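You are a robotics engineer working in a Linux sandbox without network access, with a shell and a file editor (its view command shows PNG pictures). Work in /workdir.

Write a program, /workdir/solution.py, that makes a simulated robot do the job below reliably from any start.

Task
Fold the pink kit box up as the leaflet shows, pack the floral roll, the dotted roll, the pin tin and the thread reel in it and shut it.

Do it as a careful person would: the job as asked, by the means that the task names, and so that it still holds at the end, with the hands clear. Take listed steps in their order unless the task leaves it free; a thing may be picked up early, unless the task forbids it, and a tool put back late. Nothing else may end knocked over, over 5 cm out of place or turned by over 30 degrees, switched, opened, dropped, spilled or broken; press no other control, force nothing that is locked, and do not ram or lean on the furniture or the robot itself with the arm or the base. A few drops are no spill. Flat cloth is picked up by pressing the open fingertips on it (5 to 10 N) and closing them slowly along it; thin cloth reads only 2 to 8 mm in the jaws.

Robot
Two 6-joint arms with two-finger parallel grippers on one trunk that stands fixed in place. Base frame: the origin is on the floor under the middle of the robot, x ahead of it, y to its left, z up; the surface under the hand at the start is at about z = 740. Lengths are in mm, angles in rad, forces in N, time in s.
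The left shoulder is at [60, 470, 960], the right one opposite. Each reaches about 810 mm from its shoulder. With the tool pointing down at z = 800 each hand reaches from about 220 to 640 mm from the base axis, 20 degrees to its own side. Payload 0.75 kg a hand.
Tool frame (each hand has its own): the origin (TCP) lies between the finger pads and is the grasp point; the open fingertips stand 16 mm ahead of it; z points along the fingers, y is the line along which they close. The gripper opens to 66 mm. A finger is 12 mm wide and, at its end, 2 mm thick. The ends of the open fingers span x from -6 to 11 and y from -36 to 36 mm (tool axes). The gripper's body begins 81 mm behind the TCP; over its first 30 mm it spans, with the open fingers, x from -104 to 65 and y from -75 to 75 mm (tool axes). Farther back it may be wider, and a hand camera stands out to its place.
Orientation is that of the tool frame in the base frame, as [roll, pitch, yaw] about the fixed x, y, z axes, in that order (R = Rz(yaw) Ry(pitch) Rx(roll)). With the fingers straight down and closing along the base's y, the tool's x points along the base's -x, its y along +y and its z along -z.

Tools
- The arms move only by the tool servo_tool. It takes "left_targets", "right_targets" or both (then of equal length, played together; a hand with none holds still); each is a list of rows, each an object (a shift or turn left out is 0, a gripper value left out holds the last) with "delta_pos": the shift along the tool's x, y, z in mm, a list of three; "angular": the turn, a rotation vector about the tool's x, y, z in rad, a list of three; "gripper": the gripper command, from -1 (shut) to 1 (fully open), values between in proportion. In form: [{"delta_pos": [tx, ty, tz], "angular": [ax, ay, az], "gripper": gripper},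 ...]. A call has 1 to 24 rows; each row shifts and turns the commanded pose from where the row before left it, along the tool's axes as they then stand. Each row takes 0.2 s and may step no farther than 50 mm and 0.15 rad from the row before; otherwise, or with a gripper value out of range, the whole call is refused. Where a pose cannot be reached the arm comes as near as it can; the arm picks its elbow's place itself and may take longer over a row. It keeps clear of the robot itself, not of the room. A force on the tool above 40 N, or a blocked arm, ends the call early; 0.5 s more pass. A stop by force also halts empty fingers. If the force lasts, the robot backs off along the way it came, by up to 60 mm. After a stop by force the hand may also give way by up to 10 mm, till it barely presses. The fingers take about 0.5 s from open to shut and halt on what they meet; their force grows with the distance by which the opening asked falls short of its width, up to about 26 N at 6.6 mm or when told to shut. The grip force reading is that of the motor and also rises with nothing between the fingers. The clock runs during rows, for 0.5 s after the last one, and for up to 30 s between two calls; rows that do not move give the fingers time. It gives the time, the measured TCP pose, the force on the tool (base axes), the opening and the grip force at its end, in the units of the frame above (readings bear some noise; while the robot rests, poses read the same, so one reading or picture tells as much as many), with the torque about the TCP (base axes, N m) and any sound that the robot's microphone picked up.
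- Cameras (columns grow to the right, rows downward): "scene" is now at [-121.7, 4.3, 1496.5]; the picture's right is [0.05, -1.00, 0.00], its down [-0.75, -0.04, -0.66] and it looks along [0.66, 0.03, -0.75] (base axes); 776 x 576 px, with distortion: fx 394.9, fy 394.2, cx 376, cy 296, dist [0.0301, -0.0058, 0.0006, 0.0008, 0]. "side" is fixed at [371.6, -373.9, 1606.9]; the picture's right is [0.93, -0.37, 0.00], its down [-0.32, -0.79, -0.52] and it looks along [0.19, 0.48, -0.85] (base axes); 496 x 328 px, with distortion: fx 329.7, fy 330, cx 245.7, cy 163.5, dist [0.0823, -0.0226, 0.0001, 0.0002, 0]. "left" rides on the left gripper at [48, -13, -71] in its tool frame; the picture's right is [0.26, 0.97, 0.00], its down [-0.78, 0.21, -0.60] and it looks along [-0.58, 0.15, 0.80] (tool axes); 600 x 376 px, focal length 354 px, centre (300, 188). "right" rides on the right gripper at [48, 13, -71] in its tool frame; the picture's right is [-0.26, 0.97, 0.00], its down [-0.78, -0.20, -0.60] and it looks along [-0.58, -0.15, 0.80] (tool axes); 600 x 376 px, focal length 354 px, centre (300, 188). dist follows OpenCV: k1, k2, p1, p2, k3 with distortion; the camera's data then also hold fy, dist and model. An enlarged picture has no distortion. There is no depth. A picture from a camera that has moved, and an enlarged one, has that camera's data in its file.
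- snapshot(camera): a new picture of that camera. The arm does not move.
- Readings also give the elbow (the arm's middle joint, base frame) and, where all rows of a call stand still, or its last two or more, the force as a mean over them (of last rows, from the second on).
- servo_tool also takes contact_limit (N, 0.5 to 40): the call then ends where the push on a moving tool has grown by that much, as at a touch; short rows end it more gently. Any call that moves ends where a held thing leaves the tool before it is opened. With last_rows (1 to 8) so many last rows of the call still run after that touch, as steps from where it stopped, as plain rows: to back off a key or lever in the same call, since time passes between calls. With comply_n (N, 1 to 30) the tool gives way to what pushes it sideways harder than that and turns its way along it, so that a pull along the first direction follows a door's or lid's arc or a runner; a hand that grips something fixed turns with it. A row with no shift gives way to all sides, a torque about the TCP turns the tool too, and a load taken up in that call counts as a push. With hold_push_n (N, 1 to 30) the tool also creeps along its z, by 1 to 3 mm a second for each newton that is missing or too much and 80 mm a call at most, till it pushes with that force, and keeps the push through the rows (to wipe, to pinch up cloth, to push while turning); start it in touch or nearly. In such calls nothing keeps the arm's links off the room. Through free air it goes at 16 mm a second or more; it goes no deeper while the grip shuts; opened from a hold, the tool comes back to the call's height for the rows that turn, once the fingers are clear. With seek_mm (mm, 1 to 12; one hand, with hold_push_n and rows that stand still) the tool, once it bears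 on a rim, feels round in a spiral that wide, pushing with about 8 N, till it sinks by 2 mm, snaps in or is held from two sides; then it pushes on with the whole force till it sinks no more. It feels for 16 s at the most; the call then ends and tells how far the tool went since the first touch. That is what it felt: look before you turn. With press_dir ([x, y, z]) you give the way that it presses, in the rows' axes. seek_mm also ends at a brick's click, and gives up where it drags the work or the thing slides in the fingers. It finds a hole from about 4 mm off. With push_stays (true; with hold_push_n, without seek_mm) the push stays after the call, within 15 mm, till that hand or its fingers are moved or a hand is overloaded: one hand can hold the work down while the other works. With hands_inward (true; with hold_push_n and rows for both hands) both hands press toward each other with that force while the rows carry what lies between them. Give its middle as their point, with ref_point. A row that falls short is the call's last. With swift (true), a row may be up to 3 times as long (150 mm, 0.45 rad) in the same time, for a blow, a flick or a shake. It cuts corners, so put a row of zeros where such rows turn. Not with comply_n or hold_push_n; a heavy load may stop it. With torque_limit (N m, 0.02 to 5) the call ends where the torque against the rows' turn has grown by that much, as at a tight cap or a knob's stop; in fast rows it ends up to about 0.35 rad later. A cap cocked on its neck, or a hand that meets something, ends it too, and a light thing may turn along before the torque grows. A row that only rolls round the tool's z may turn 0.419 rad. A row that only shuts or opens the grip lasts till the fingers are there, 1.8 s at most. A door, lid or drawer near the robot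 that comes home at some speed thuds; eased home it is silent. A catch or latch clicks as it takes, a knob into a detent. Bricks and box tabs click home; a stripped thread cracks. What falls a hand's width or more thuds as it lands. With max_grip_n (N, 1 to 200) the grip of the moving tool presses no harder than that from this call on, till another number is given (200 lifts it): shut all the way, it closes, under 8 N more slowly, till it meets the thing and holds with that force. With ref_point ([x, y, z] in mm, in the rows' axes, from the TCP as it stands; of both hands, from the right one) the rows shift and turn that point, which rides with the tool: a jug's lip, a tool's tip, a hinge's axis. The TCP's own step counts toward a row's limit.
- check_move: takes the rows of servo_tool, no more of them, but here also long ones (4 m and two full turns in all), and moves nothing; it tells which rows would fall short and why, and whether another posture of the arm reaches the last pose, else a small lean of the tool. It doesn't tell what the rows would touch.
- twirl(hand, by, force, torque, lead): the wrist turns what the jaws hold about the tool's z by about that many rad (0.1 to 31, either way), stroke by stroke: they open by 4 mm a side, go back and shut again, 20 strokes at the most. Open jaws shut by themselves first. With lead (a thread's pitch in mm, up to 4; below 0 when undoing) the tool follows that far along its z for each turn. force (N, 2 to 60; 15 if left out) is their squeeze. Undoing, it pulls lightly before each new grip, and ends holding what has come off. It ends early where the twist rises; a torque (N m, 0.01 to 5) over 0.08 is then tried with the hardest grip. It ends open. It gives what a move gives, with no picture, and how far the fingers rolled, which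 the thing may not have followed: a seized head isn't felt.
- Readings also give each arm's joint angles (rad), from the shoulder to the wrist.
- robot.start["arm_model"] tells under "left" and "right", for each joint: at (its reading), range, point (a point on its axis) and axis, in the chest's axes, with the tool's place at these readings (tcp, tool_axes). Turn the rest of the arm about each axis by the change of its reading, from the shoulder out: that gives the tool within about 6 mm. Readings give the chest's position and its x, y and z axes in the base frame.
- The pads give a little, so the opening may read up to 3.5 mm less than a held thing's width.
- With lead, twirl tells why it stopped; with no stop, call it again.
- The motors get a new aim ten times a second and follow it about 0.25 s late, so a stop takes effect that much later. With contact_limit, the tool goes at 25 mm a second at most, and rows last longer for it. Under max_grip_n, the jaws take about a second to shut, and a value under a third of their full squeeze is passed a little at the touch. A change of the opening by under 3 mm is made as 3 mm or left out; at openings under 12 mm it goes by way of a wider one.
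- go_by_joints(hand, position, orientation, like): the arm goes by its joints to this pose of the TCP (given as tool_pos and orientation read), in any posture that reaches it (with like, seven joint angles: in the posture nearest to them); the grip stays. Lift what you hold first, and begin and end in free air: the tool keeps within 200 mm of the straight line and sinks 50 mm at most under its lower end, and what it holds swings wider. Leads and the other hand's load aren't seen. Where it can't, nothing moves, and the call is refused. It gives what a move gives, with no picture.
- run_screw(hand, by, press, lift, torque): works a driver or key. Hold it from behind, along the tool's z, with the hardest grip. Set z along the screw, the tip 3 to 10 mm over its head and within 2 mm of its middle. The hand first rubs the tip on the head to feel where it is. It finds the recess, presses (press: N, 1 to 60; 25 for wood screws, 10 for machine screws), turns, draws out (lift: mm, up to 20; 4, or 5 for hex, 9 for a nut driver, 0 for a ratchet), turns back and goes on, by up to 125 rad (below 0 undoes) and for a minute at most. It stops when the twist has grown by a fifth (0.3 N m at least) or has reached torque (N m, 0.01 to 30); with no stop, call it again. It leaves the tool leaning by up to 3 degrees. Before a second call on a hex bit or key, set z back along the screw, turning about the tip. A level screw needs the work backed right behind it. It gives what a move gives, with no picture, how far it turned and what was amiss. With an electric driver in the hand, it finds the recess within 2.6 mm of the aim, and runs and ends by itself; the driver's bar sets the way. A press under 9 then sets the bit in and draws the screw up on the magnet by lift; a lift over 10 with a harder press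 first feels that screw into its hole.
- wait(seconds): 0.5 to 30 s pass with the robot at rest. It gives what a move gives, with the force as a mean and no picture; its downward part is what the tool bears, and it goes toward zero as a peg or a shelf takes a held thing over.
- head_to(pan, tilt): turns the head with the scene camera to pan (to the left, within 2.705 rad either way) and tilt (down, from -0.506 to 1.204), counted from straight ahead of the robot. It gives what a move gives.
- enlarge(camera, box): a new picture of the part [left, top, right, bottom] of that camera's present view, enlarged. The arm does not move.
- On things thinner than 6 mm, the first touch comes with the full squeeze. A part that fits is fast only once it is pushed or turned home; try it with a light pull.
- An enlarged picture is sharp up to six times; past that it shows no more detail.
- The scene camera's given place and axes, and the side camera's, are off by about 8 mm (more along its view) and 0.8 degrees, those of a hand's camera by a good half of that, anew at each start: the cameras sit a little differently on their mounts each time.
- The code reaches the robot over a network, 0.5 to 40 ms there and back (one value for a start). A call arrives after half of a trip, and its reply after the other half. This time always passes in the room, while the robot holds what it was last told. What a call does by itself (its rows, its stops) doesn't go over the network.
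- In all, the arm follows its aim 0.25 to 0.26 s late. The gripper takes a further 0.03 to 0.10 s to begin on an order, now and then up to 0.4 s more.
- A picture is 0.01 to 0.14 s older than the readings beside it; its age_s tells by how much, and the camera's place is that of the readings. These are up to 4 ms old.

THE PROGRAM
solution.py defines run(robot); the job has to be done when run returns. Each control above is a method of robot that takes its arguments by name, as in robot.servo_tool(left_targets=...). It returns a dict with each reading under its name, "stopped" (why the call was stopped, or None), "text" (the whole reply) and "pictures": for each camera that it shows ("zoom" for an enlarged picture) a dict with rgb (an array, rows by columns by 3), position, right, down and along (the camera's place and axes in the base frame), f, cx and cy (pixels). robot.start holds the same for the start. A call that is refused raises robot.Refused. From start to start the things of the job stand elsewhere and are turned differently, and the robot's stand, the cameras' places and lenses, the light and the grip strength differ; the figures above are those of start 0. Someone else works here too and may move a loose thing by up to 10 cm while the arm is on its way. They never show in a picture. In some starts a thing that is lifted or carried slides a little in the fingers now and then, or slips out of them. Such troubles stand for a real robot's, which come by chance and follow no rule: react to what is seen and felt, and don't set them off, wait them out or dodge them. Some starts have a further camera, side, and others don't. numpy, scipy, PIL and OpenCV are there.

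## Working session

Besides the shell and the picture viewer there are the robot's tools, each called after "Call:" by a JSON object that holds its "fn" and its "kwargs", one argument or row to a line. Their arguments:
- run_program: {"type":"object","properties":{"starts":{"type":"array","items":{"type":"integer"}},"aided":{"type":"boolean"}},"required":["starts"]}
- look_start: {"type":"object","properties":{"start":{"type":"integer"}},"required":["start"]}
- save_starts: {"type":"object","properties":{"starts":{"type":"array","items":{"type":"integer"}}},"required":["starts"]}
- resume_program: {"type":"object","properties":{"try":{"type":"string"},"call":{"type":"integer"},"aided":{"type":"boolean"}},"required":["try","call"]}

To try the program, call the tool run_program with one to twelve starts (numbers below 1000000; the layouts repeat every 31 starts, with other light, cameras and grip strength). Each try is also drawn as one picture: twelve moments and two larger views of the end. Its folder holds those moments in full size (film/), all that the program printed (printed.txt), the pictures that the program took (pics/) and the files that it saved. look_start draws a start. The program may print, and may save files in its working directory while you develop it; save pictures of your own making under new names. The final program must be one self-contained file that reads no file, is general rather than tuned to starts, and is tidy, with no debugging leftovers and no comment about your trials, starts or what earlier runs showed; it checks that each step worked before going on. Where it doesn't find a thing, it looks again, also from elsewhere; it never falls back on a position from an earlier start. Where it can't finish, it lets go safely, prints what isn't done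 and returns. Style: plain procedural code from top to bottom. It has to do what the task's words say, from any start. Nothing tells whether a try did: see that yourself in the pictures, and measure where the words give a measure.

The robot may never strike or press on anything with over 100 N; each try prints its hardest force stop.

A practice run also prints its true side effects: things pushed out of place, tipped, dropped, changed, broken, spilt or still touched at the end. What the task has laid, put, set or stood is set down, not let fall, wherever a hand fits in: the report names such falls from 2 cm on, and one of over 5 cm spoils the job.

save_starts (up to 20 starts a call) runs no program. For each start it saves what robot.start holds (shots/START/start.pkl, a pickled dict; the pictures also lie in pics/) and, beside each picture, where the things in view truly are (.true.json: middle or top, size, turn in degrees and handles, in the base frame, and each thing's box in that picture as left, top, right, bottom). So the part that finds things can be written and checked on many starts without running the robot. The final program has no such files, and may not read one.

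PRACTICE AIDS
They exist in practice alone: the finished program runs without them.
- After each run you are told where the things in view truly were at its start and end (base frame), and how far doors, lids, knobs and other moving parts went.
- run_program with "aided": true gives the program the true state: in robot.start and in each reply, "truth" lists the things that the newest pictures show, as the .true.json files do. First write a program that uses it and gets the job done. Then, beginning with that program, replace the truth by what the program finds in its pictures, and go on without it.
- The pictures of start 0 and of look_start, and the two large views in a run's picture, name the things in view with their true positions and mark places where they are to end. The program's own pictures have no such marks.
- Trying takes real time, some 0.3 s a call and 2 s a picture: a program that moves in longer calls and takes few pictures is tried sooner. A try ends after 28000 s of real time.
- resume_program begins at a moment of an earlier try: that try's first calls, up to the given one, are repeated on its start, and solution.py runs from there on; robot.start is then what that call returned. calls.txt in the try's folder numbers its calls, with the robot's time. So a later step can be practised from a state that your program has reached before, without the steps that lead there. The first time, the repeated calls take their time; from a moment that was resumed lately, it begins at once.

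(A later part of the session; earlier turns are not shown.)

```bash
cd /workdir/src; cat a_core.py
```

```text
"""Fold the pink kit box, pack the four things in it and shut it.

Lengths are in mm and forces in N. Joint angles and the box's yaw are in rad, all other angles in degrees.
The box's own axes are u (along its front) and v (from its front to its back)."""
import re
from types import SimpleNamespace

import cv2
import numpy as np
from scipy import ndimage as ndi
from scipy.linalg import block_diag
from scipy.optimize import least_squares
from scipy.spatial.transform import Rotation

rad, deg = np.radians, np.degrees
S = SimpleNamespace()       # what is known of the robot and the room


class Unfinished(Exception):
    """A step of the job could not be done."""


class Stopped(Exception):
    """A motion did not go as planned."""


# ---------------------------------------------------------------- geometry

UP = np.array([0., 0., 1.])
TABLE = 740.


def rotv(w):
    return cv2.Rodrigues(np.asarray(w, float))[0]


def logv(R):
    return Rotation.from_matrix(R).as_rotvec()


def ry(a):
    c, s = np.cos(a), np.sin(a)
    return np.array([[c, 0, s], [0, 1, 0], [-s, 0, c]])


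def rz(a):
    c, s = np.cos(a), np.sin(a)
    return np.array([[c, -s, 0], [s, c, 0], [0, 0, 1]])


def wrap(a):
    return (a + np.pi) % (2 * np.pi) - np.pi


def norm(v):
    return np.linalg.norm(v, axis=-1)


def heading(az):
    return np.array([np.cos(rad(az)), np.sin(rad(az)), 0])


def azimuth(v):
    return deg(np.arctan2(v[1], v[0]))


def down(yaw, tilt=0., toward=0.):
    """Fingers down, closing along the azimuth yaw + 90, then tipped to point toward an azimuth."""
    return rotv(rad(tilt) * heading(toward - 90)) @ rz(rad(yaw)) @ np.diag([-1., 1, -1])


def ramp(a, b, pace):
    return np.linspace(a, b, int(abs(b - a) / pace) + 2)[1:]


def through(points, pace):
    """Fill in a list of parameter rows; pace is the largest change per row for each parameter."""
    points = np.array(points, float)
    rows = [points[0]]
        n = int(np.max(abs(b - a)[:len(pace)] / pace)) + 1
        rows += [a + (b - a) * k / n for k in range(1, n + 1)]
    return rows


# ---------------------------------------------------------------- the arms

HANDS = ('left', 'right')
SIGN = {'left': 1, 'right': -1}
UPPER, FORE, HAND, CRANK = 305.94, 300.0, 199.8, 0.1974
LIMITS = np.array([[-3.05, 3.05], [-1.81, 1.22], [0.035, 3.10], [-3.05, 3.05], [-1.83, 2.19], [-3.05, 3.05]])
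GAIN = np.array([85, 250, 220, 45, 70, 20.])        # joint stiffness, N m / rad
PLATE_X, PLATE_Z = 180., 860.                       # front edge of the plate that carries the arms
TIP = np.array([2.5, 0, 16.])                       # between the fingertips, in the tool frame
NO_FORCE = np.zeros(6)
IMPOSSIBLE = 10.                                    # a cost from here on rules a choice out
HULL = np.array([[15, 76, -74], [-15, 76, -74], [15, -76, -74], [-15, -76, -74], [0, 76, -99], [0, -76, -99], [62, 0, -82],
                 [-105, 21, -115], [-105, -21, -115], [-80, 0, -96], [30, 0, -200], [-30, 0, -200], [0, 30, -200], [0, -30, -200]])
PALM = np.array([[0, 55, -87, 27], [0, -55, -87, 27], [0, 0, -87, 30], [50, 0, -82, 22], [-82, 0, -117, 36], [-40, 0, -115, 30],
                 [0, 0, -120, 48], [0, 0, -165, 45], [0, 0, -205, 45]])

# The calibration vector: per hand six joint offsets and its camera's shift and turn, then those of the scene camera.
FIRST = {'left': 0, 'right': 12, 'scene': 24}
DOUBT = np.r_[([.03] * 6 + [3.5, 3.5, 8] + [.006] * 3) * 2, 6, 6, 12, [.01] * 3]


def other(h):
    return 'left' if h == 'right' else 'right'


def shoulder(h):
    return np.array([60., 470. * SIGN[h], 960.])


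def offset(h):
    return S.cal[FIRST[h]:FIRST[h] + 6]


def links(h, q):
    """Tool position and rotation, elbow and wrist for the joint angles q."""
    F = rz(q[0]) @ ry(q[1] + q[2])
    R = F @ rz(q[3]) @ ry(q[4]) @ rz(q[5])
    elbow = shoulder(h) + UPPER * (rz(q[0]) @ ry(q[1] + CRANK))[:, 2]
    wrist = elbow + FORE * F[:, 2]
    return wrist + HAND * R[:, 2], R, elbow, wrist


def fk(h, q):
    return links(h, q)[:2]


def jacobian(h, q):
    p, R, e, w = links(h, q)
    s, A = shoulder(h), rz(q[0])
    F = A @ ry(q[1] + q[2])
    axes = np.array([UP, A[:, 1], A[:, 1], F[:, 2], (F @ rz(q[3]))[:, 1], R[:, 2]])
    return np.c_[np.cross(axes, p - np.array([s, s, e, w, w, w])), axes].T


def ik(h, p, R, seed=None):
    """Joint angles for a pose: nearest to the seed, or with the wrist unwound."""
    d = p - HAND * R[:, 2] - shoulder(h)
    waist = np.arctan2(d[1], d[0])
    bend = np.arccos(np.clip((d @ d - UPPER ** 2 - FORE ** 2) / (2 * UPPER * FORE), -1, 0.995))
    lift = np.arctan2(np.hypot(d[0], d[1]), d[2]) - np.arctan2(FORE * np.sin(bend), UPPER + FORE * np.cos(bend))
    M = (rz(waist) @ ry(lift + bend)).T @ R
    w = np.array([np.arctan2(M[1, 2], M[0, 2]), np.arccos(np.clip(M[2, 2], -1, 1)), np.arctan2(M[2, 1], -M[2, 0])])
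    if seed is not None:
        both = [seed[3:] + wrap(x - seed[3:]) for x in (w, w * [1, -1, 1] + [np.pi, 0, np.pi])]
        w = min(both, key=lambda x: np.abs(x - seed[3:]).sum())
    return np.r_[waist, lift - CRANK, bend + CRANK, w]


def strain(h, poses):
    """How awkward a run of poses is for an arm; impossible where it is out of reach or meets the plate or the leaflet."""
    q, worst = None, 0.
    front, right, left = S.leaflet
    for p, R in (x[:2] for x in poses):
        q = ik(h, p, R, q)
        reach = norm(p - HAND * R[:, 2] - shoulder(h))
        x, y, z = (p + HULL @ R.T).T
        inside = max(np.minimum(PLATE_X - x, PLATE_Z + 15 - z).max(), np.min([x - front, y - right, left - y], 0).max(), reach - 597)
        beyond = max(np.max(LIMITS[:, 0] + .05 - q), np.max(q - LIMITS[:, 1] + .05), .12 - q[4], inside / 100)
        awkward = abs(q[5]) + max(0, reach - 560) / 20 + 5 * max(0, .3 - q[4], q[1] - LIMITS[1, 1] + .2)
        worst = max(worst, IMPOSSIBLE + beyond if beyond > 0 else awkward)
    return worst


def balls(h, q, width=0., fingers_only=False):
    """An arm as a set of balls: middle and radius."""
    p, R, e, w = links(h, q)
    hand = [[TIP[0], side * (width / 2 + 1 + .22 * s), TIP[2] - s, 7 + .33 * s] for s in (3, 13, 25, 40, 58) for side in (1, -1)]
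    hand = np.array(hand) if fingers_only else np.vstack([hand, PALM])
    arm = [np.r_[a + (b - a) * t, 42] for a, b in ((w, e), (e, shoulder(h))) for t in np.linspace(.15, 1, 7) if not fingers_only]
    return np.vstack([np.c_[p + hand[:, :3] @ R.T, hand[:, 3]]] + arm)


def gap(h, poses):
    """The least room that a run of poses leaves to the other arm."""
    theirs = balls(other(h), S.aim[other(h)] + offset(other(h)), opening(other(h)))
    mine = np.vstack([balls(h, ik(h, *x[:2])) for x in poses])
    return np.min(norm(mine[:, None, :3] - theirs[:, :3]) - mine[:, 3:] - theirs[:, 3])


def joints(h):
    """The six joint readings, made to agree with the finer reading of the tool's position."""
    s = -SIGN[h]
    q = np.array(S.r[h + '_joint angles'])[[0, 1, 3, 4, 5, 6]] * [s, 1, 1, s, 1, s]
    return q + np.linalg.pinv(jacobian(h, q)[:3]) @ (S.r[h + '_tool_pos'] - fk(h, q)[0])


def pose(h):
    """Where the tool is."""
    return fk(h, joints(h) + offset(h))


def aimed(h):
    """Where the tool was last meant to be."""
    return fk(h, S.aim[h] + offset(h))


def opening(h):
    return S.r[h + '_opening']


def lead(h, q, way, wrench):
    """How far the command must run ahead of soft joints, for friction, sag and a wanted wrench."""
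    (p, R, e, w), J, s = links(h, q), jacobian(h, q), shoulder(h)
    pivots, sag = np.array([s, s, e, w, w, w]), np.zeros(6)
    for last, mass, at in ((1, .8, s + (e - s) * .65), (3, .9, (e + w) / 2), (5, .75, p + R @ [-15, 0, -115])):
        sag[:last + 1] += np.sum(J[3:].T * np.cross(at - pivots, [0, 0, -9.81e-3 * mass]), 1)[:last + 1]
    friction = way * ([5, 4, 7.5, 2.5, 1.8, 4.3] + abs(sag) * [0, 1.15, .2, 0, 0, 0])
    return (friction - sag * [0, 2.6, 3.4, 10, 12, 0] + [0, 0, 0, 0, 2, 0] + J.T @ wrench / GAIN) / 1000


# ---------------------------------------------------------------- motion

def call(name, **arguments):
    try:
        reply = getattr(S.robot, name)(**arguments)
    except S.robot.Refused as refusal:
        debug('REFUSED', name, refusal)  #D
        raise Stopped(str(refusal))
    listen(name, reply)  #D
    if 'left_tool_pos' in reply:
        S.r = reply
    S.clicks += str(reply.get('heard')).count('click')
    return reply


def take_over():
    """Plan on from where the arms are, and make that their own commanded pose."""
    for h in HANDS:
        S.aim[h], S.cmd[h] = joints(h), joints(h)
        S.way[h], S.wrench[h], S.trim[h] = np.zeros(6), NO_FORCE, np.zeros(3)
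    for h in HANDS:
        q = S.aim[h] + lead(h, S.aim[h], S.way[h], NO_FORCE)
        p, R = fk(h, q)
        try:
            call('go_by_joints', hand=h, position=p.tolist(), orientation=Rotation.from_matrix(R).as_euler('xyz').tolist(),
                 like=list(S.r[h + '_joint angles']))
            S.cmd[h] = q
        except Stopped:
            pass


def step(p, R, wrench=NO_FORCE, width=None):
    """One row of a path: a tool pose, the wrench that the tool is to exert there, and the jaws' opening."""
    return np.asarray(p, float), R, wrench, width


def touch(at, R, force=(0, 0, 0), width=None, tip=TIP):
    """The step that has a point of the tool at a place, exerting a force."""
    return step(at - R @ tip, R, np.r_[force, np.cross(R @ tip, force)], width)


def command(h, row):
    """The joint angles to command for a step."""
    p, R, wrench, _ = row
    q = ik(h, p, R, S.aim[h] + offset(h)) - offset(h)
    change = q - S.aim[h]
    if wrench.any():
        load = np.clip(jacobian(h, q).T @ wrench / 2000, -1, 1)
        S.way[h] = np.clip(load + change / .002, np.maximum(load, 0) - 1, np.minimum(load, 0) + 1)
    else:
        S.way[h] = np.clip(S.way[h] + change / 4e-4, -1, 1)
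    S.aim[h], S.wrench[h] = q, wrench
    q = ik(h, p + S.trim[h], R, q + offset(h)) - offset(h)
    return q + lead(h, q, S.way[h], wrench)


def rows_for(paths, still):
    """The rows of servo_tool for a path of one hand or both, and the step that each row belongs to."""
    rows, steps = {h: [] for h in paths}, []
    for i in range(max(map(len, paths.values())) + still):
        wanted = {h: path[min(i, len(path) - 1)] for h, path in paths.items()}
        moves, parts = {}, 1
        for h in paths:
            before, S.cmd[h] = S.cmd[h], command(h, wanted[h])
            (p0, R0), (p1, R1) = fk(h, before), fk(h, S.cmd[h])
            d, w = moves[h] = R0.T @ (p1 - p0), logv(R0.T @ R1)
            parts = max(parts, int(max(norm(d) / 49, norm(w) / .147, abs(S.cmd[h] - before).max() / .22)) + 1)
        steps += [i] * parts
        for h, (d, w) in moves.items():
            for k in range(parts):
                rows[h].append({'delta_pos': (rotv(-w * k / parts) @ d / parts).tolist(), 'angular': (w / parts).tolist()})
            if wanted[h][3] is not None:
                rows[h][-parts]['gripper'] = float(np.clip(wanted[h][3] / 33 - 1, -1, 1))
    return rows, steps


def play(paths, still=0, resumes=4, **options):
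    """Run a path for one hand or both. Card that comes away from between the fingers is no reason to stop."""
    audit(paths)  #D
    rows, steps = rows_for(paths, still)
    for i in range(0, len(steps), 24):
        why = call('servo_tool', **{h + '_targets': rows[h][i:i + 24] for h in rows}, **options)['stopped']
        if not why:
            continue
        debug('STOP', why)  #D
        rest, trims = {h: [step(*aimed(h), S.wrench[h])] for h in HANDS}, dict(S.trim)
        take_over()
        row = re.search(r'row (\d+)', why)
        if 'held thing' not in why or S.carrying or not row or not resumes:
            raise Stopped(why)
        done = steps[min(i + int(row[1]), len(steps) - 1)]
        rest.update({h: path[min(done, len(path) - 1):] for h, path in paths.items()})
        S.trim = trims
        return play(rest, still, resumes - 1, **options)
    for h in rows:
        (p, R), (p1, R1) = pose(h), aimed(h)
        if norm(p1 - p) > 40 or norm(logv(R.T @ R1)) > .25:
            debug('ASTRAY', h, p, p1)  #D
            take_over()
            raise Stopped('the arm did not follow')


def line(a, b, pace=35., wrench=NO_FORCE):
    w = logv(a[1].T @ b[1])
    n = int(max(norm(b[0] - a[0]) / pace, norm(w) / .12)) + 1
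    return [step(a[0] + (b[0] - a[0]) * t, a[1] @ rotv(w * t), wrench) for t in np.arange(1, n + 1) / n]


def go(h, goal, pace=35., still=0):
    play({h: line(aimed(h), goal, pace)}, still)


def jaws(h, width, still=2, **options):
    play({h: [step(*aimed(h), S.wrench[h], width)]}, still, **options)


def route(h, goal, height, width):
    """A path up to a free height, across with the wrist unwinding, and down to the goal."""
    here, (p, R) = aimed(h), goal[:2]
    a, b = np.r_[here[0][:2], max(TABLE + height, here[0][2])], np.r_[p[:2], max(TABLE + height, p[2])]
    qa, qb = ik(h, a, here[1], S.aim[h] + offset(h)), ik(h, b, R)
    n = int(max(norm(b - a) / 42, norm((qb - qa)[3:]) / .135)) + 1
    across = [step(a + (b - a) * t, fk(h, qa + (qb - qa) * t)[1], width=width) for t in np.arange(1, n + 1) / n]
    return line(here, (a, here[1])) + across + line((b, R), (p, R), 30)


def travel(h, goal, height=110., width=None, still=0):
    S.trim[h] = np.zeros(3)
    play({h: route(h, goal, height, width)}, still)


def trim(h):
    """Take up what the tool lacks of its aim in free air."""
    S.trim[h] = S.trim[h] + np.clip(aimed(h)[0] - pose(h)[0], -6, 6)


def raised(goal, rise):
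    return goal[0] + rise * UP, goal[1]


def lift_off(h, rise=80, width=None):
    """Take the load off, open the jaws if told, and rise."""
    p, R = aimed(h)
    unload = [step(p, R, S.wrench[h] * k) for k in (.6, .3, 0)] + [step(p, R, width=width)] * (3 if width else 0)
    play({h: unload + line((p, R), (p + rise * UP, R), 20)})


def back_off():
    """After a stop: each hand that is down at the work lets go and draws back."""
    S.carrying = False
    for h in HANDS:
        for _ in range(3):
            try:
                p, R = aimed(h)
                if p[2] < TABLE + 100:
                    play({h: [step(p, R, width=min(66, opening(h) + 18))]}, 2, max_grip_n=200)
                    go(h, (p - 25 * R[:, 2], R), 10)
                    go(h, (np.r_[(p - 25 * R[:, 2])[:2], TABLE + 125], R), 15)
                break
            except Stopped:
                pass


def attempt(action, *arguments):
    """Make a move, and back off if it is stopped. Tells whether it ran through."""
    try:
        action(*arguments)
        return True
    except Stopped:
        debug('FAILED', action.__name__, sys.exc_info()[1])  #D
        back_off()
        return False


def park(*hands, height=110.):
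    """Put hands aside, out of each other's way and out of the scene camera's view."""
    goals = {h: (np.array([310., 440. if h == 'left' else -330., 930.]), down(0)) for h in hands or HANDS}
    paths = {h: route(h, goal, height, 66) for h, goal in goals.items() if norm(aimed(h)[0] - goal[0]) > 15}
    for h in paths:
        S.trim[h] = np.zeros(3)
    if paths:
        play(paths)
```

```bash
cd /workdir/src; cat b_box.py e_fold.py
```

```text
# ---------------------------------------------------------------- the box

CARD = 3.
SIDES = ('left side', 'right side')


def mirrored(half):
    return half + [(-u, v) for u, v in half[::-1]]


def box_panels():
    """Each panel's parent, a point of its crease, its outward direction and its outline, all on the flat blank."""
    panels = {
        'base': (None, (0, 0), (0, 0), mirrored([(101.5, -76.5), (101.5, 76.5)])),
        'front wall': ('base', (0, -76.5), (0, -1), mirrored([(103, -76.5), (103, -121.5)])),
        'wall top': ('front wall', (0, -121.5), (0, -1), mirrored([(99.5, -121.5), (99.3, -128.4)])),
        'inner wall': ('wall top', (0, -128.4), (0, -1),
                       mirrored([(99.3, -128.4), (97, -172.3), (75, -172.3), (73, -175), (40, -175), (38, -172.3)])),
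        'back wall': ('base', (0, 76.5), (0, 1), mirrored([(102.3, 76.5), (102.3, 121.4)])),
        'lid': ('back wall', (0, 121.4), (0, 1), mirrored([(98.7, 121.4), (98.7, 264.7)])),
        'lid flap': ('lid', (0, 264.7), (0, 1), mirrored([(92.4, 264.7), (81, 301.5)]))}
    halves = {
        'side': ('base', (101.5, 0), (1, 0), [(101.5, -74.6), (147.2, -74.6), (147.2, 74.6), (101.5, 74.6)]),
        'front ear': ('side', (125, -73.2), (0, -1), [(105.7, -73.2), (105.7, -132.5), (135.7, -132.5), (145.6, -112.5), (145.6, -73.2)]),
        'back ear': ('side', (125, 73.2), (0, 1), [(105.7, 73.2), (105.7, 126), (135.7, 126), (145.6, 106.5), (145.6, 73.2)]),
        'lid wing': ('lid', (97.3, 207), (1, 0), [(97.3, 130), (105, 131), (120, 144.5), (135, 169), (135, 245), (97.3, 259)])}
    for half, s in (('left ', -1), ('right ', 1)):
        for name, (parent, pivot, out, outline) in halves.items():
            flipped = [(s * u, v) for u, v in [pivot, out] + outline]
            panels[half + name] = (half + parent if parent == 'side' else parent, flipped[0], flipped[1], flipped[2:])
    return panels


PANELS = box_panels()
NAMES = list(PANELS)


def lineage(name):
    """A panel and those that it hangs on."""
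    return [name] + lineage(PANELS[name][0]) if name else []


CARRIES = np.array([[name in lineage(child) for child in NAMES] for name in NAMES])


def placed(name, angles=None, box=None):
    """Rotation and shift that take a panel from the flat blank (z = 0 in the card's middle) to where it is."""
    parent, pivot, out, _ = PANELS[name]
    if parent is None:
        box = S.box if box is None else box
        return rz(box[2]), np.array([box[0], box[1], TABLE + CARD / 2])
    R, t = placed(parent, angles, box)
    turn, pivot = rotv(rad((angles or {}).get(name, S.ang[name])) * np.array([out[1], -out[0], 0.])), np.r_[pivot, 0.]
    return R @ turn, t + R @ (pivot - turn @ pivot)


def outlines(angles=None, box=None):
    """The corners of each panel, where they are."""
    frames = [placed(name, angles, box) for name in NAMES]
    return [t + np.array(PANELS[name][3]) @ R[:, :2].T for name, (R, t) in zip(NAMES, frames)]


def along(u, v, z=0.):
    """A direction given in the box's axes."""
    return rz(S.box[2]) @ [u, v, z]


def spot(u, v, z=0.):
    """A point given in the box's axes, z above the table."""
    return np.r_[S.box[:2], TABLE] + along(u, v, z)


def blank_map():
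    """Which panel lies where on the flat blank, counted from 1, at four cells to the mm."""
    cells = np.zeros((2000, 1280), 'uint8')
    slots = [[(s * 38, -67.5), (s * 75, -67.5), (s * 75, -72), (s * 38, -72)] for s in (1, -1)]
    for k, outline in list(enumerate((x[3] for x in PANELS.values()), 1)) + [(0, slot) for slot in slots]:
        cv2.fillPoly(cells, [np.round((np.array(outline) + [160, 185]) * 4).astype('i4')], k)
    return cells


BLANK = blank_map()


def panel_at(points):
    cell = np.clip((points + [160, 185]) * 4 + .5, 0, [1279, 1999]).astype(int)
    return BLANK[cell[..., 1], cell[..., 0]]


def rim_points():
    """Points round both faces of all panels: their panel, place and outward direction, and whether the card is cut there."""
    rows = []
    for k, (_, _, _, outline) in enumerate(PANELS.values()):
        outline = np.array(outline, float)
        turning = np.sign(cv2.contourArea(outline.astype('f4'), True))
        for a, b in zip(outline, np.roll(outline, -1, 0)):
            length = norm(b - a)
            u, v = (b - a) / length
            for s in np.linspace(2.5, length - 2.5, int(length / 4.5)):
                rows += [[k, a[0] + s * u, a[1] + s * v, z, turning * v, -turning * u, 0] for z in (CARD / 2, -CARD / 2)]
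    rows = np.array(rows)
    return SimpleNamespace(panel=rows[:, 0].astype(int), place=rows[:, 1:4], out=rows[:, 4:],
                           cut=panel_at(rows[:, 1:3] + 1.5 * rows[:, 4:6]) == 0)


RIM = rim_points()


def rim_now(frames):
    """Where the rim points are, their outward directions, and the normals of their faces."""
    R, t = np.array([x[0] for x in frames])[RIM.panel], np.array([x[1] for x in frames])[RIM.panel]
    return t + np.einsum('nij,nj->ni', R, RIM.place), np.einsum('nij,nj->ni', R, RIM.out), R[:, :, 2] * np.sign(RIM.place[:, 2:])


def cast(eye, rays, frames):
    """For each ray, the panel that it meets first (-1 for none), and whether that is pink there and not a cut edge."""
    depth, panel, pink = np.full(len(rays), np.inf), np.full(len(rays), -1), np.zeros(len(rays), bool)
    for k, (R, t) in enumerate(frames):
        e, d = (eye - t) @ R, rays @ R
        s = (np.copysign(CARD / 2, e[2]) * np.array([[1], [0], [-1]]) - e[2]) / (d[:, 2] + 1e-9)
        cells = panel_at(e[:2] + s[..., None] * d[:, :2])
        first = np.where((cells == k + 1) & (s > 0), s, np.inf).min(0)
        nearer = first < depth
        depth[nearer], panel[nearer], pink[nearer] = first[nearer], k, cells[0, nearer] > 0
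    return panel, pink


# ---------------------------------------------------------------- folding with one hand

PRESS = 21.         # N with which the inner fingertip holds the card down
TILT = 44.          # how far the hand tips in one stroke, at most


def inner_tip(side, w, t):
    return TIP - [0, side * (w / 2 + (2.5 if t > 0 else 0)), 0]


def stance(side, foot, az, t, w, press=0., pull=0., width=None):
    """The hand stands on its inner fingertip at foot. The other finger is w further out toward az, raised by the tilt t."""
    at = foot - heading(az) * (2.5 if t > 0 else 0)
    return touch(at, down(az - 90 * side, t, az), -press * UP - pull * heading(az), width, inner_tip(side, w, t))


def footing(h, side, az, t):
    """Where the inner fingertip stands."""
    p, R = pose(h)
    return p + R @ inner_tip(side, opening(h), t) + heading(az) * (2.5 if t > 0 else 0)


def reach_of(name):
    """From a panel's crease to its outer edge; the wall top counts with the inner wall."""
    _, pivot, out, outline = PANELS[name]
    return 50.8 if name == 'wall top' else np.max((np.array(outline) - pivot) @ out)


def choose_foot(h, name, inside, stances, shunned=()):
    """Where along a crease to stand, so far inside it, and on which finger, for a list of tilts and openings."""
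    _, (u, v), (du, dv), _ = PANELS[name]
    az, spread, options = azimuth(along(du, dv)), 25 if 'side' in name or 'flap' in name else 11, []
    for k in range(-2, 3):
        foot = spot(u - du * inside + dv * k * spread, v - dv * inside - du * k * spread, CARD)
        for side in (1, -1):
            poses = [stance(side, foot, az, t, w) for t, w in stances]
            cost = strain(h, poses + [raised(poses[-1], 60)]) + abs(k) / 5 + list(shunned).count(k) / 2
            options.append((cost + IMPOSSIBLE * (foot[0] < S.near + 5 and S.near > 255), k, side, foot, az))
    return min(options, key=lambda x: x[0])


def stand_on(h, side, foot, az, t, w):
    """Bring the inner fingertip down on the card; gives where it stands."""
    travel(h, stance(side, foot + 62 * UP, az, t, w), 95, w)
    go(h, stance(side, foot + 5 * UP, az, t, w), 16, 1)
    trim(h)
    play({h: [stance(side, foot + 2 * UP, az, t, w), stance(side, foot, az, t, w, 6), stance(side, foot, az, t, w, 11)]}, 1)
    S.trim[h][2] = 0
    height = footing(h, side, az, t)[2]
    if height > foot[2] + 8:
        raise Stopped('the fingertip stands too high')
    return np.r_[foot[:2], height]


def grazing_tilt(h, side, foot, az, w):
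    """The tilt at which the outer fingertip all but touches the table, felt by standing on that finger."""
    tip, at, R = TIP + [0, side * (w / 2 + 2.5), 0], foot + heading(az) * (w + 2.5), down(az - 90 * side, -6, az)
    play({h: [touch(at + UP, R, tip=tip)] + [touch(at - CARD * UP, R, -f * UP, tip=tip) for f in (6, 11)]}, 1)
    p, R = pose(h)
    tilt = -deg(np.arcsin((foot[2] - (p + R @ tip)[2] - .4) / (w + 2.5)))
    debug('   grazing %.1f' % tilt)  #D
    return np.clip(tilt, -4.5, -.5)


def bear_down(h, side, foot, az, t, w):
    """Load the inner fingertip. Gives the force to ask for, so that the arm reads as it should."""
    play({h: [stance(side, foot, az, t, w, press) for press in (8, PRESS)]}, 2)
    debug('   bears %.0f' % S.r[h + '_force'][2])  #D
    return PRESS + np.clip(PRESS + 7 - S.r[h + '_force'][2], -5, 9)


def step_off(h, side, foot, az, t):
    """Open the jaws, take the load off and rise to where the hand's camera looks down along the crease."""
    S.trim[h] = np.zeros(3)
    path = [stance(side, foot, az, t, w, PRESS, 0, w) for w in ramp(opening(h), 65.5, 6)]
    path += [stance(side, foot, az, t, 65.5, press) for press in (8, 0)]
    path += [stance(side, foot + z * UP - heading(az) * x, az, t, 65.5) for x, z in ((0, 4), (3, 11), (8, 27), (10, 48))]
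    lookouts = [stance(side, foot + 105 * UP - heading(az) * 10, az, tilt, 65.5) for tilt in (8, 20, t)]
    lookout = min(lookouts, key=lambda x: strain(h, [x]) >= IMPOSSIBLE)
    play({h: path + line(path[-1], lookout, 25)}, 1, max_grip_n=200)


def edge_from_foot(length, d, a, t):
    """A panel's outer edge at the angle a, from the inner fingertip d inside its crease: along the jaws, and up the fingers."""
    a, t = rad(a), rad(t)
    x, z = length * np.cos(a) + 1.5 * np.sin(a) + d, length * np.sin(a) - 1.5 * np.cos(a) - 1.5
    return x * np.cos(t) + z * np.sin(t), z * np.cos(t) - x * np.sin(t)


def stroke(h, name, goal, hold, shunned):
    """Fold a panel further up, to the angle goal at most.

    One fingertip holds the card down inside the crease. The other finger bites on the panel's edge and lifts it as
    the hand tips. A panel that is steep enough is then pushed on by the jaws till it lies against that finger."""
    length, a = reach_of(name), max(0, S.ang[name])
    steep = a > 36 and goal > 112
    top = min(TILT, goal - 93) if steep else TILT
    d = min(58.5 - length * np.cos(rad(a)), 14 if a < 20 else 22)
    w = edge_from_foot(length, d, a, -3)[0]
    wide = min(65.5, w + 6)
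    level = -2.2 if a < 6 else -1.7
    def lift(d):
        angles, depth = np.arange(0, 135, .5), edge_from_foot(length, d, a, level)[1]
        way = [(t, angles[np.argmin(abs(edge_from_foot(length, d, angles, t)[1] - depth) + 99 * (angles > t + 75))])
               for t in ramp(level + 2, top, 3.5)]
        return [(t, edge_from_foot(length, d, x, t)[0]) for k, (t, x) in enumerate(way) if k < 6 or x <= goal]
    cost, k, side, foot, az = choose_foot(h, name, d, [(level, wide)] + lift(d)[::-4][::-1], shunned)
    debug('stroke', name, 'from %.0f goal %.0f cost %.1f at %d' % (a, goal, cost, k))  #D
    shunned.append(k)
    if cost >= IMPOSSIBLE:
        raise Stopped('the %s is out of reach' % name)
    foot = stand_on(h, side, foot, az, 0 if a < 3 else level, wide)
    if a < 3:
        level = grazing_tilt(h, side, foot, az, wide)
    press = bear_down(h, side, foot, az, level, wide)
    at = lambda t, w, width=None: stance(side, foot, az, t, w, press, 5 if a < 12 else 3, width)
    play({h: [at(level, wide), at(level, w, w - 5)]}, 4, max_grip_n=7)
    show(h, 'bite %.1f' % w, side, foot, az)  #D
    d += np.clip(opening(h) - w, -4, 3)
    way = lift(d)
    if a < 12:
        w = min(opening(h), w + 3)
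        play({h: [at(level + t, w, w - 9) for t in (0, 0, .4, .8, 1.3, 2)]}, 1, max_grip_n=14)
        play({h: [at(t, w) for t, w in way[:5]]})
        show(h, 'lift', side, foot, az)  #D
        if S.r[h + '_gripper_force'] > 3:
            play({h: [at(t, w, w - 10) for t, w in way[5:]]}, 1, max_grip_n=11)
    else:
        if steep:
            way += [(top, w) for w in ramp(way[-1][1], edge_from_foot(length, d, top + 84, top)[0], 3)]
        play({h: [at(t, w, max(12, w - 7)) for t, w in way]}, 1, max_grip_n=10)
    show(h, 'top %.1f' % way[-1][1], side, foot, az)  #D
    if hold and (steep or S.r[h + '_gripper_force'] > 3):
        call('wait', seconds=hold)
    peek(name)  #D
    t = deg(np.arcsin(aimed(h)[1][:, 2] @ heading(az)))
    step_off(h, side, np.r_[footing(h, side, az, t)[:2], foot[2]], az, t)


def fold_over(h, name, goal, hold, shunned):
    """Fold a steep panel right over. The inner fingertip stands beyond its reach; the outer one leads it down."""
    length, a = reach_of(name), S.ang[name]
    d = min(length + 5, 61 - length * np.cos(rad(a)))
    def jaw_line(x):
        over = rad(max(x, 120))
        tip = d + 22 * np.cos(over) + 1.5 * np.sin(rad(x)), 22 * np.sin(over) - 1.5 * np.cos(rad(x)) - 2.5
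        t = azimuth(tip) * min(1, (x - a) / (120 - a))
        return t, max(edge_from_foot(length, d, x, t)[0] * (x < t + 90), np.hypot(*tip) * (x >= 120))
    way = [jaw_line(x) for x in ramp(a, goal, 6)]
    cost, k, side, foot, az = choose_foot(h, name, d, [(0, 65)] + way[::3], shunned)
    debug('fold over', name, 'from %.0f goal %.0f cost %.1f at %d' % (a, goal, cost, k))  #D
    shunned.append(k)
    if cost >= IMPOSSIBLE:
        raise Stopped('the %s is out of reach' % name)
    foot = stand_on(h, side, foot, az, 0, 65.5)
    press = bear_down(h, side, foot, az, 0, 65.5)
    at = lambda t, w, width=None: stance(side, foot, az, t, w, press, 0, width)
    play({h: [at(t, w, w - 2) for t, w in way]}, 2, max_grip_n=200)
    show(h, 'over', side, foot, az)  #D
    call('wait', seconds=hold)
    peek(name)  #D
    play({h: [at(t, w, w) for t, w in way[:np.argmax([t for t, _ in way]) - 1:-2]]})
    step_off(h, side, foot, az, 25)


def raise_panel(name, least, best):
    """Work a side, a wing or the flap up with the left hand till it stays at the angle least or more; best is the aim."""
    shunned = []
    for _ in range(12):
        a = S.ang[name]
        if a >= least:
            return
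        goal = best / S.keep
        if 'wing' in name and a >= 47:
            goal = min(goal, 172)
            done = attempt(fold_over, 'left', name, goal, 10, shunned)
        else:
            goal = min(goal, TILT + 93)
            done = attempt(stroke, 'left', name, goal + 14 * ('flap' in name), 10 * (a > 36 and 'flap' not in name), shunned)
        look({name: (max(0, a - 12), min(130, a + 70))}, ['left'])
        if S.ang[name] > a + 10:
            shunned.clear()
        if done and a > 36 and S.ang[name] > max(a + 10, 62) and 'flap' not in name:
            S.keep = np.clip(S.ang[name] / goal, .5, .85)
    if S.ang[name] < least - 8:
        raise Unfinished('the %s would not stay up' % name)


# ---------------------------------------------------------------- sliding the box

def side_grip(name, v, r, lean, flip, angle=None, box=None):
    """The jaws across a raised side, r from its crease; the fingers lean along the wall."""
    F, t = placed(name, {name: angle or S.ang[name]}, box)
    s = PANELS[name][2][0]
    z, y = F @ [-s * np.cos(rad(lean)), np.sin(rad(lean)), 0], flip * F[:, 2]
    return touch(t + F @ [s * (101.5 + r), v, 0], np.stack([np.cross(y, z), y, z], 1))


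def grip_card(h, above, goal):
    """Come down round a standing panel and shut the jaws on it."""
    travel(h, above, width=36)
    go(h, goal, 14, 1)
    trim(h)
    jaws(h, 0, 4, max_grip_n=200)
    debug('   card %.1f' % opening(h), pose(h)[0] - aimed(h)[0])  #D
    if not .7 < opening(h) < 7:
        raise Stopped('no card between the fingers')


def slides(station):
    """Ways for the box to a station, as lists of places: straight, or with a turn where there is room, whole or half."""
    start, middle = S.box, lambda yaw: rz(yaw)[:2, :2] @ [0, 63]
    for turn in {-start[2], -start[2] + 2 * np.pi * np.sign(start[2]) * (abs(start[2]) > 2.4)}:
        goal = np.r_[station, start[2] + turn]
        yield 0, [start, goal]
        for at in np.mgrid[320:481:40, 120:401:40].reshape(2, -1).T:
            spin = [np.r_[at - middle(yaw), yaw] for yaw in np.linspace(start[2], goal[2], 7)]
            yield 0, [start] + spin + [goal]
            if abs(turn) > .7:
                yield 1500, [start] + spin[:4]


def slide_is_clear(boxes):
    """Whether the box stays on the table and off the things and the leaflet."""
    things = np.vstack([solid(name, place, [.5], 1.25) for name, place in S.things.items()])
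    flat, (front, right, left) = np.vstack([x[3] for x in PANELS.values()]), S.leaflet
    risks = []
    for box in boxes:
        x, y = (flat @ rz(box[2])[:2, :2].T + box[:2]).T
        touched = panel_at(((things - [*box[:2], 0]) @ rz(box[2]))[:, :2]) > 0
        risks.append([touched.sum(), np.max((x - front + 15) * (y > right) * (y < left)), S.near + 45 - x.mean(), S.near + 30 - box[0]])
    return np.all(risks <= np.maximum(risks[0], 0))


def slide_box(station):
    """Take a raised side by its faces and slide the box toward a station."""
    ways = sorted(((extra + norm(np.diff(way, axis=0) * [1, 1, 60]).sum(), way) for extra, way in slides(station)), key=lambda x: x[0])
    grips = [(name, v, lean, flip) for name in SIDES if S.ang[name] > 55 for v in (0, 45, -45) for lean in (0, -20) for flip in (1, -1)]
    options = []
    for length, way in ways:
        boxes = through(way, [20, 20, .075])
        if len(options) < 12 and slide_is_clear(boxes):
            poses = lambda name, v, lean, flip: [side_grip(name, v, 24, lean, flip, box=box) for box in boxes[:-1:4] + boxes[-1:]]
            cost, grip = min((strain('left', poses(*grip)) + abs(grip[1]) / 90 - grip[2] / 30, grip) for grip in grips)
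            options += [(cost + length / 200, grip, boxes)] * int(cost < IMPOSSIBLE)
    if not options:
        raise Unfinished('there is no way to slide the box to where both hands reach it')
    cost, (name, v, lean, flip), boxes = min(options, key=lambda x: x[0])
    debug('slide cost %.1f' % cost, name, v, lean, flip, len(boxes), boxes[len(boxes) // 2], boxes[-1])  #D
    grip_card('left', side_grip(name, v, 62, lean, flip), side_grip(name, v, 24, lean, flip))
    path = [side_grip(name, v, 24, lean, flip, box=box) for box in boxes]
    try:
        play({'left': path}, 2)
    finally:
        p, R = aimed('left')
        S.box = boxes[np.argmin([norm(x[0] - p) + 50 * norm(logv(R.T @ x[1])) for x in path])]
    jaws('left', 45)
    play({'left': [side_grip(name, v, r, lean, flip) for r in (35, 55, 85, 120)]}, 1)


def bring_to_station(slack=18, aside=0):
    """See that the box lies square to the robot where both hands reach it, or so far to the left, with the table clear."""
    station = S.station + [0, aside]
    for _ in range(6):
        S.box[2] = wrap(S.box[2])
        if norm(S.box[:2] - station) < slack and abs(S.box[2]) < rad(slack / 3):
            return
        clear_station()
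        attempt(slide_box, station)
        look({name: (S.ang[name] - 14, S.ang[name] + 14) for name in SIDES if S.ang[name] > 55}, ['left'])
        park()
    raise Unfinished('the box could not be brought to where both hands reach it')


def fold_sides():
    """Raise the side that is easier to reach, then the other; the box can be slid by a raised side."""
    S.station = np.array([np.clip(S.near + 102, 400, 408), 60.])
    def effort(name):
        cost, _, _, foot, _ = choose_foot('left', name, 14, [(-3, 65), (20, 55), (TILT, 50)])
        return cost + abs(norm(foot[:2] - shoulder('left')[:2]) - 380) / 100
    first, second = sorted(SIDES, key=effort)
    raise_panel(first, 68, 86)
    checkpoint('side1')  #D
    debug('effort', effort(first), effort(second))  #D
    if effort(second) > 3.2:
        bring_to_station(30, 170)
    raise_panel(second, 68, 86)
    checkpoint('side2')  #D
    clear_station()
    bring_to_station(9)
```

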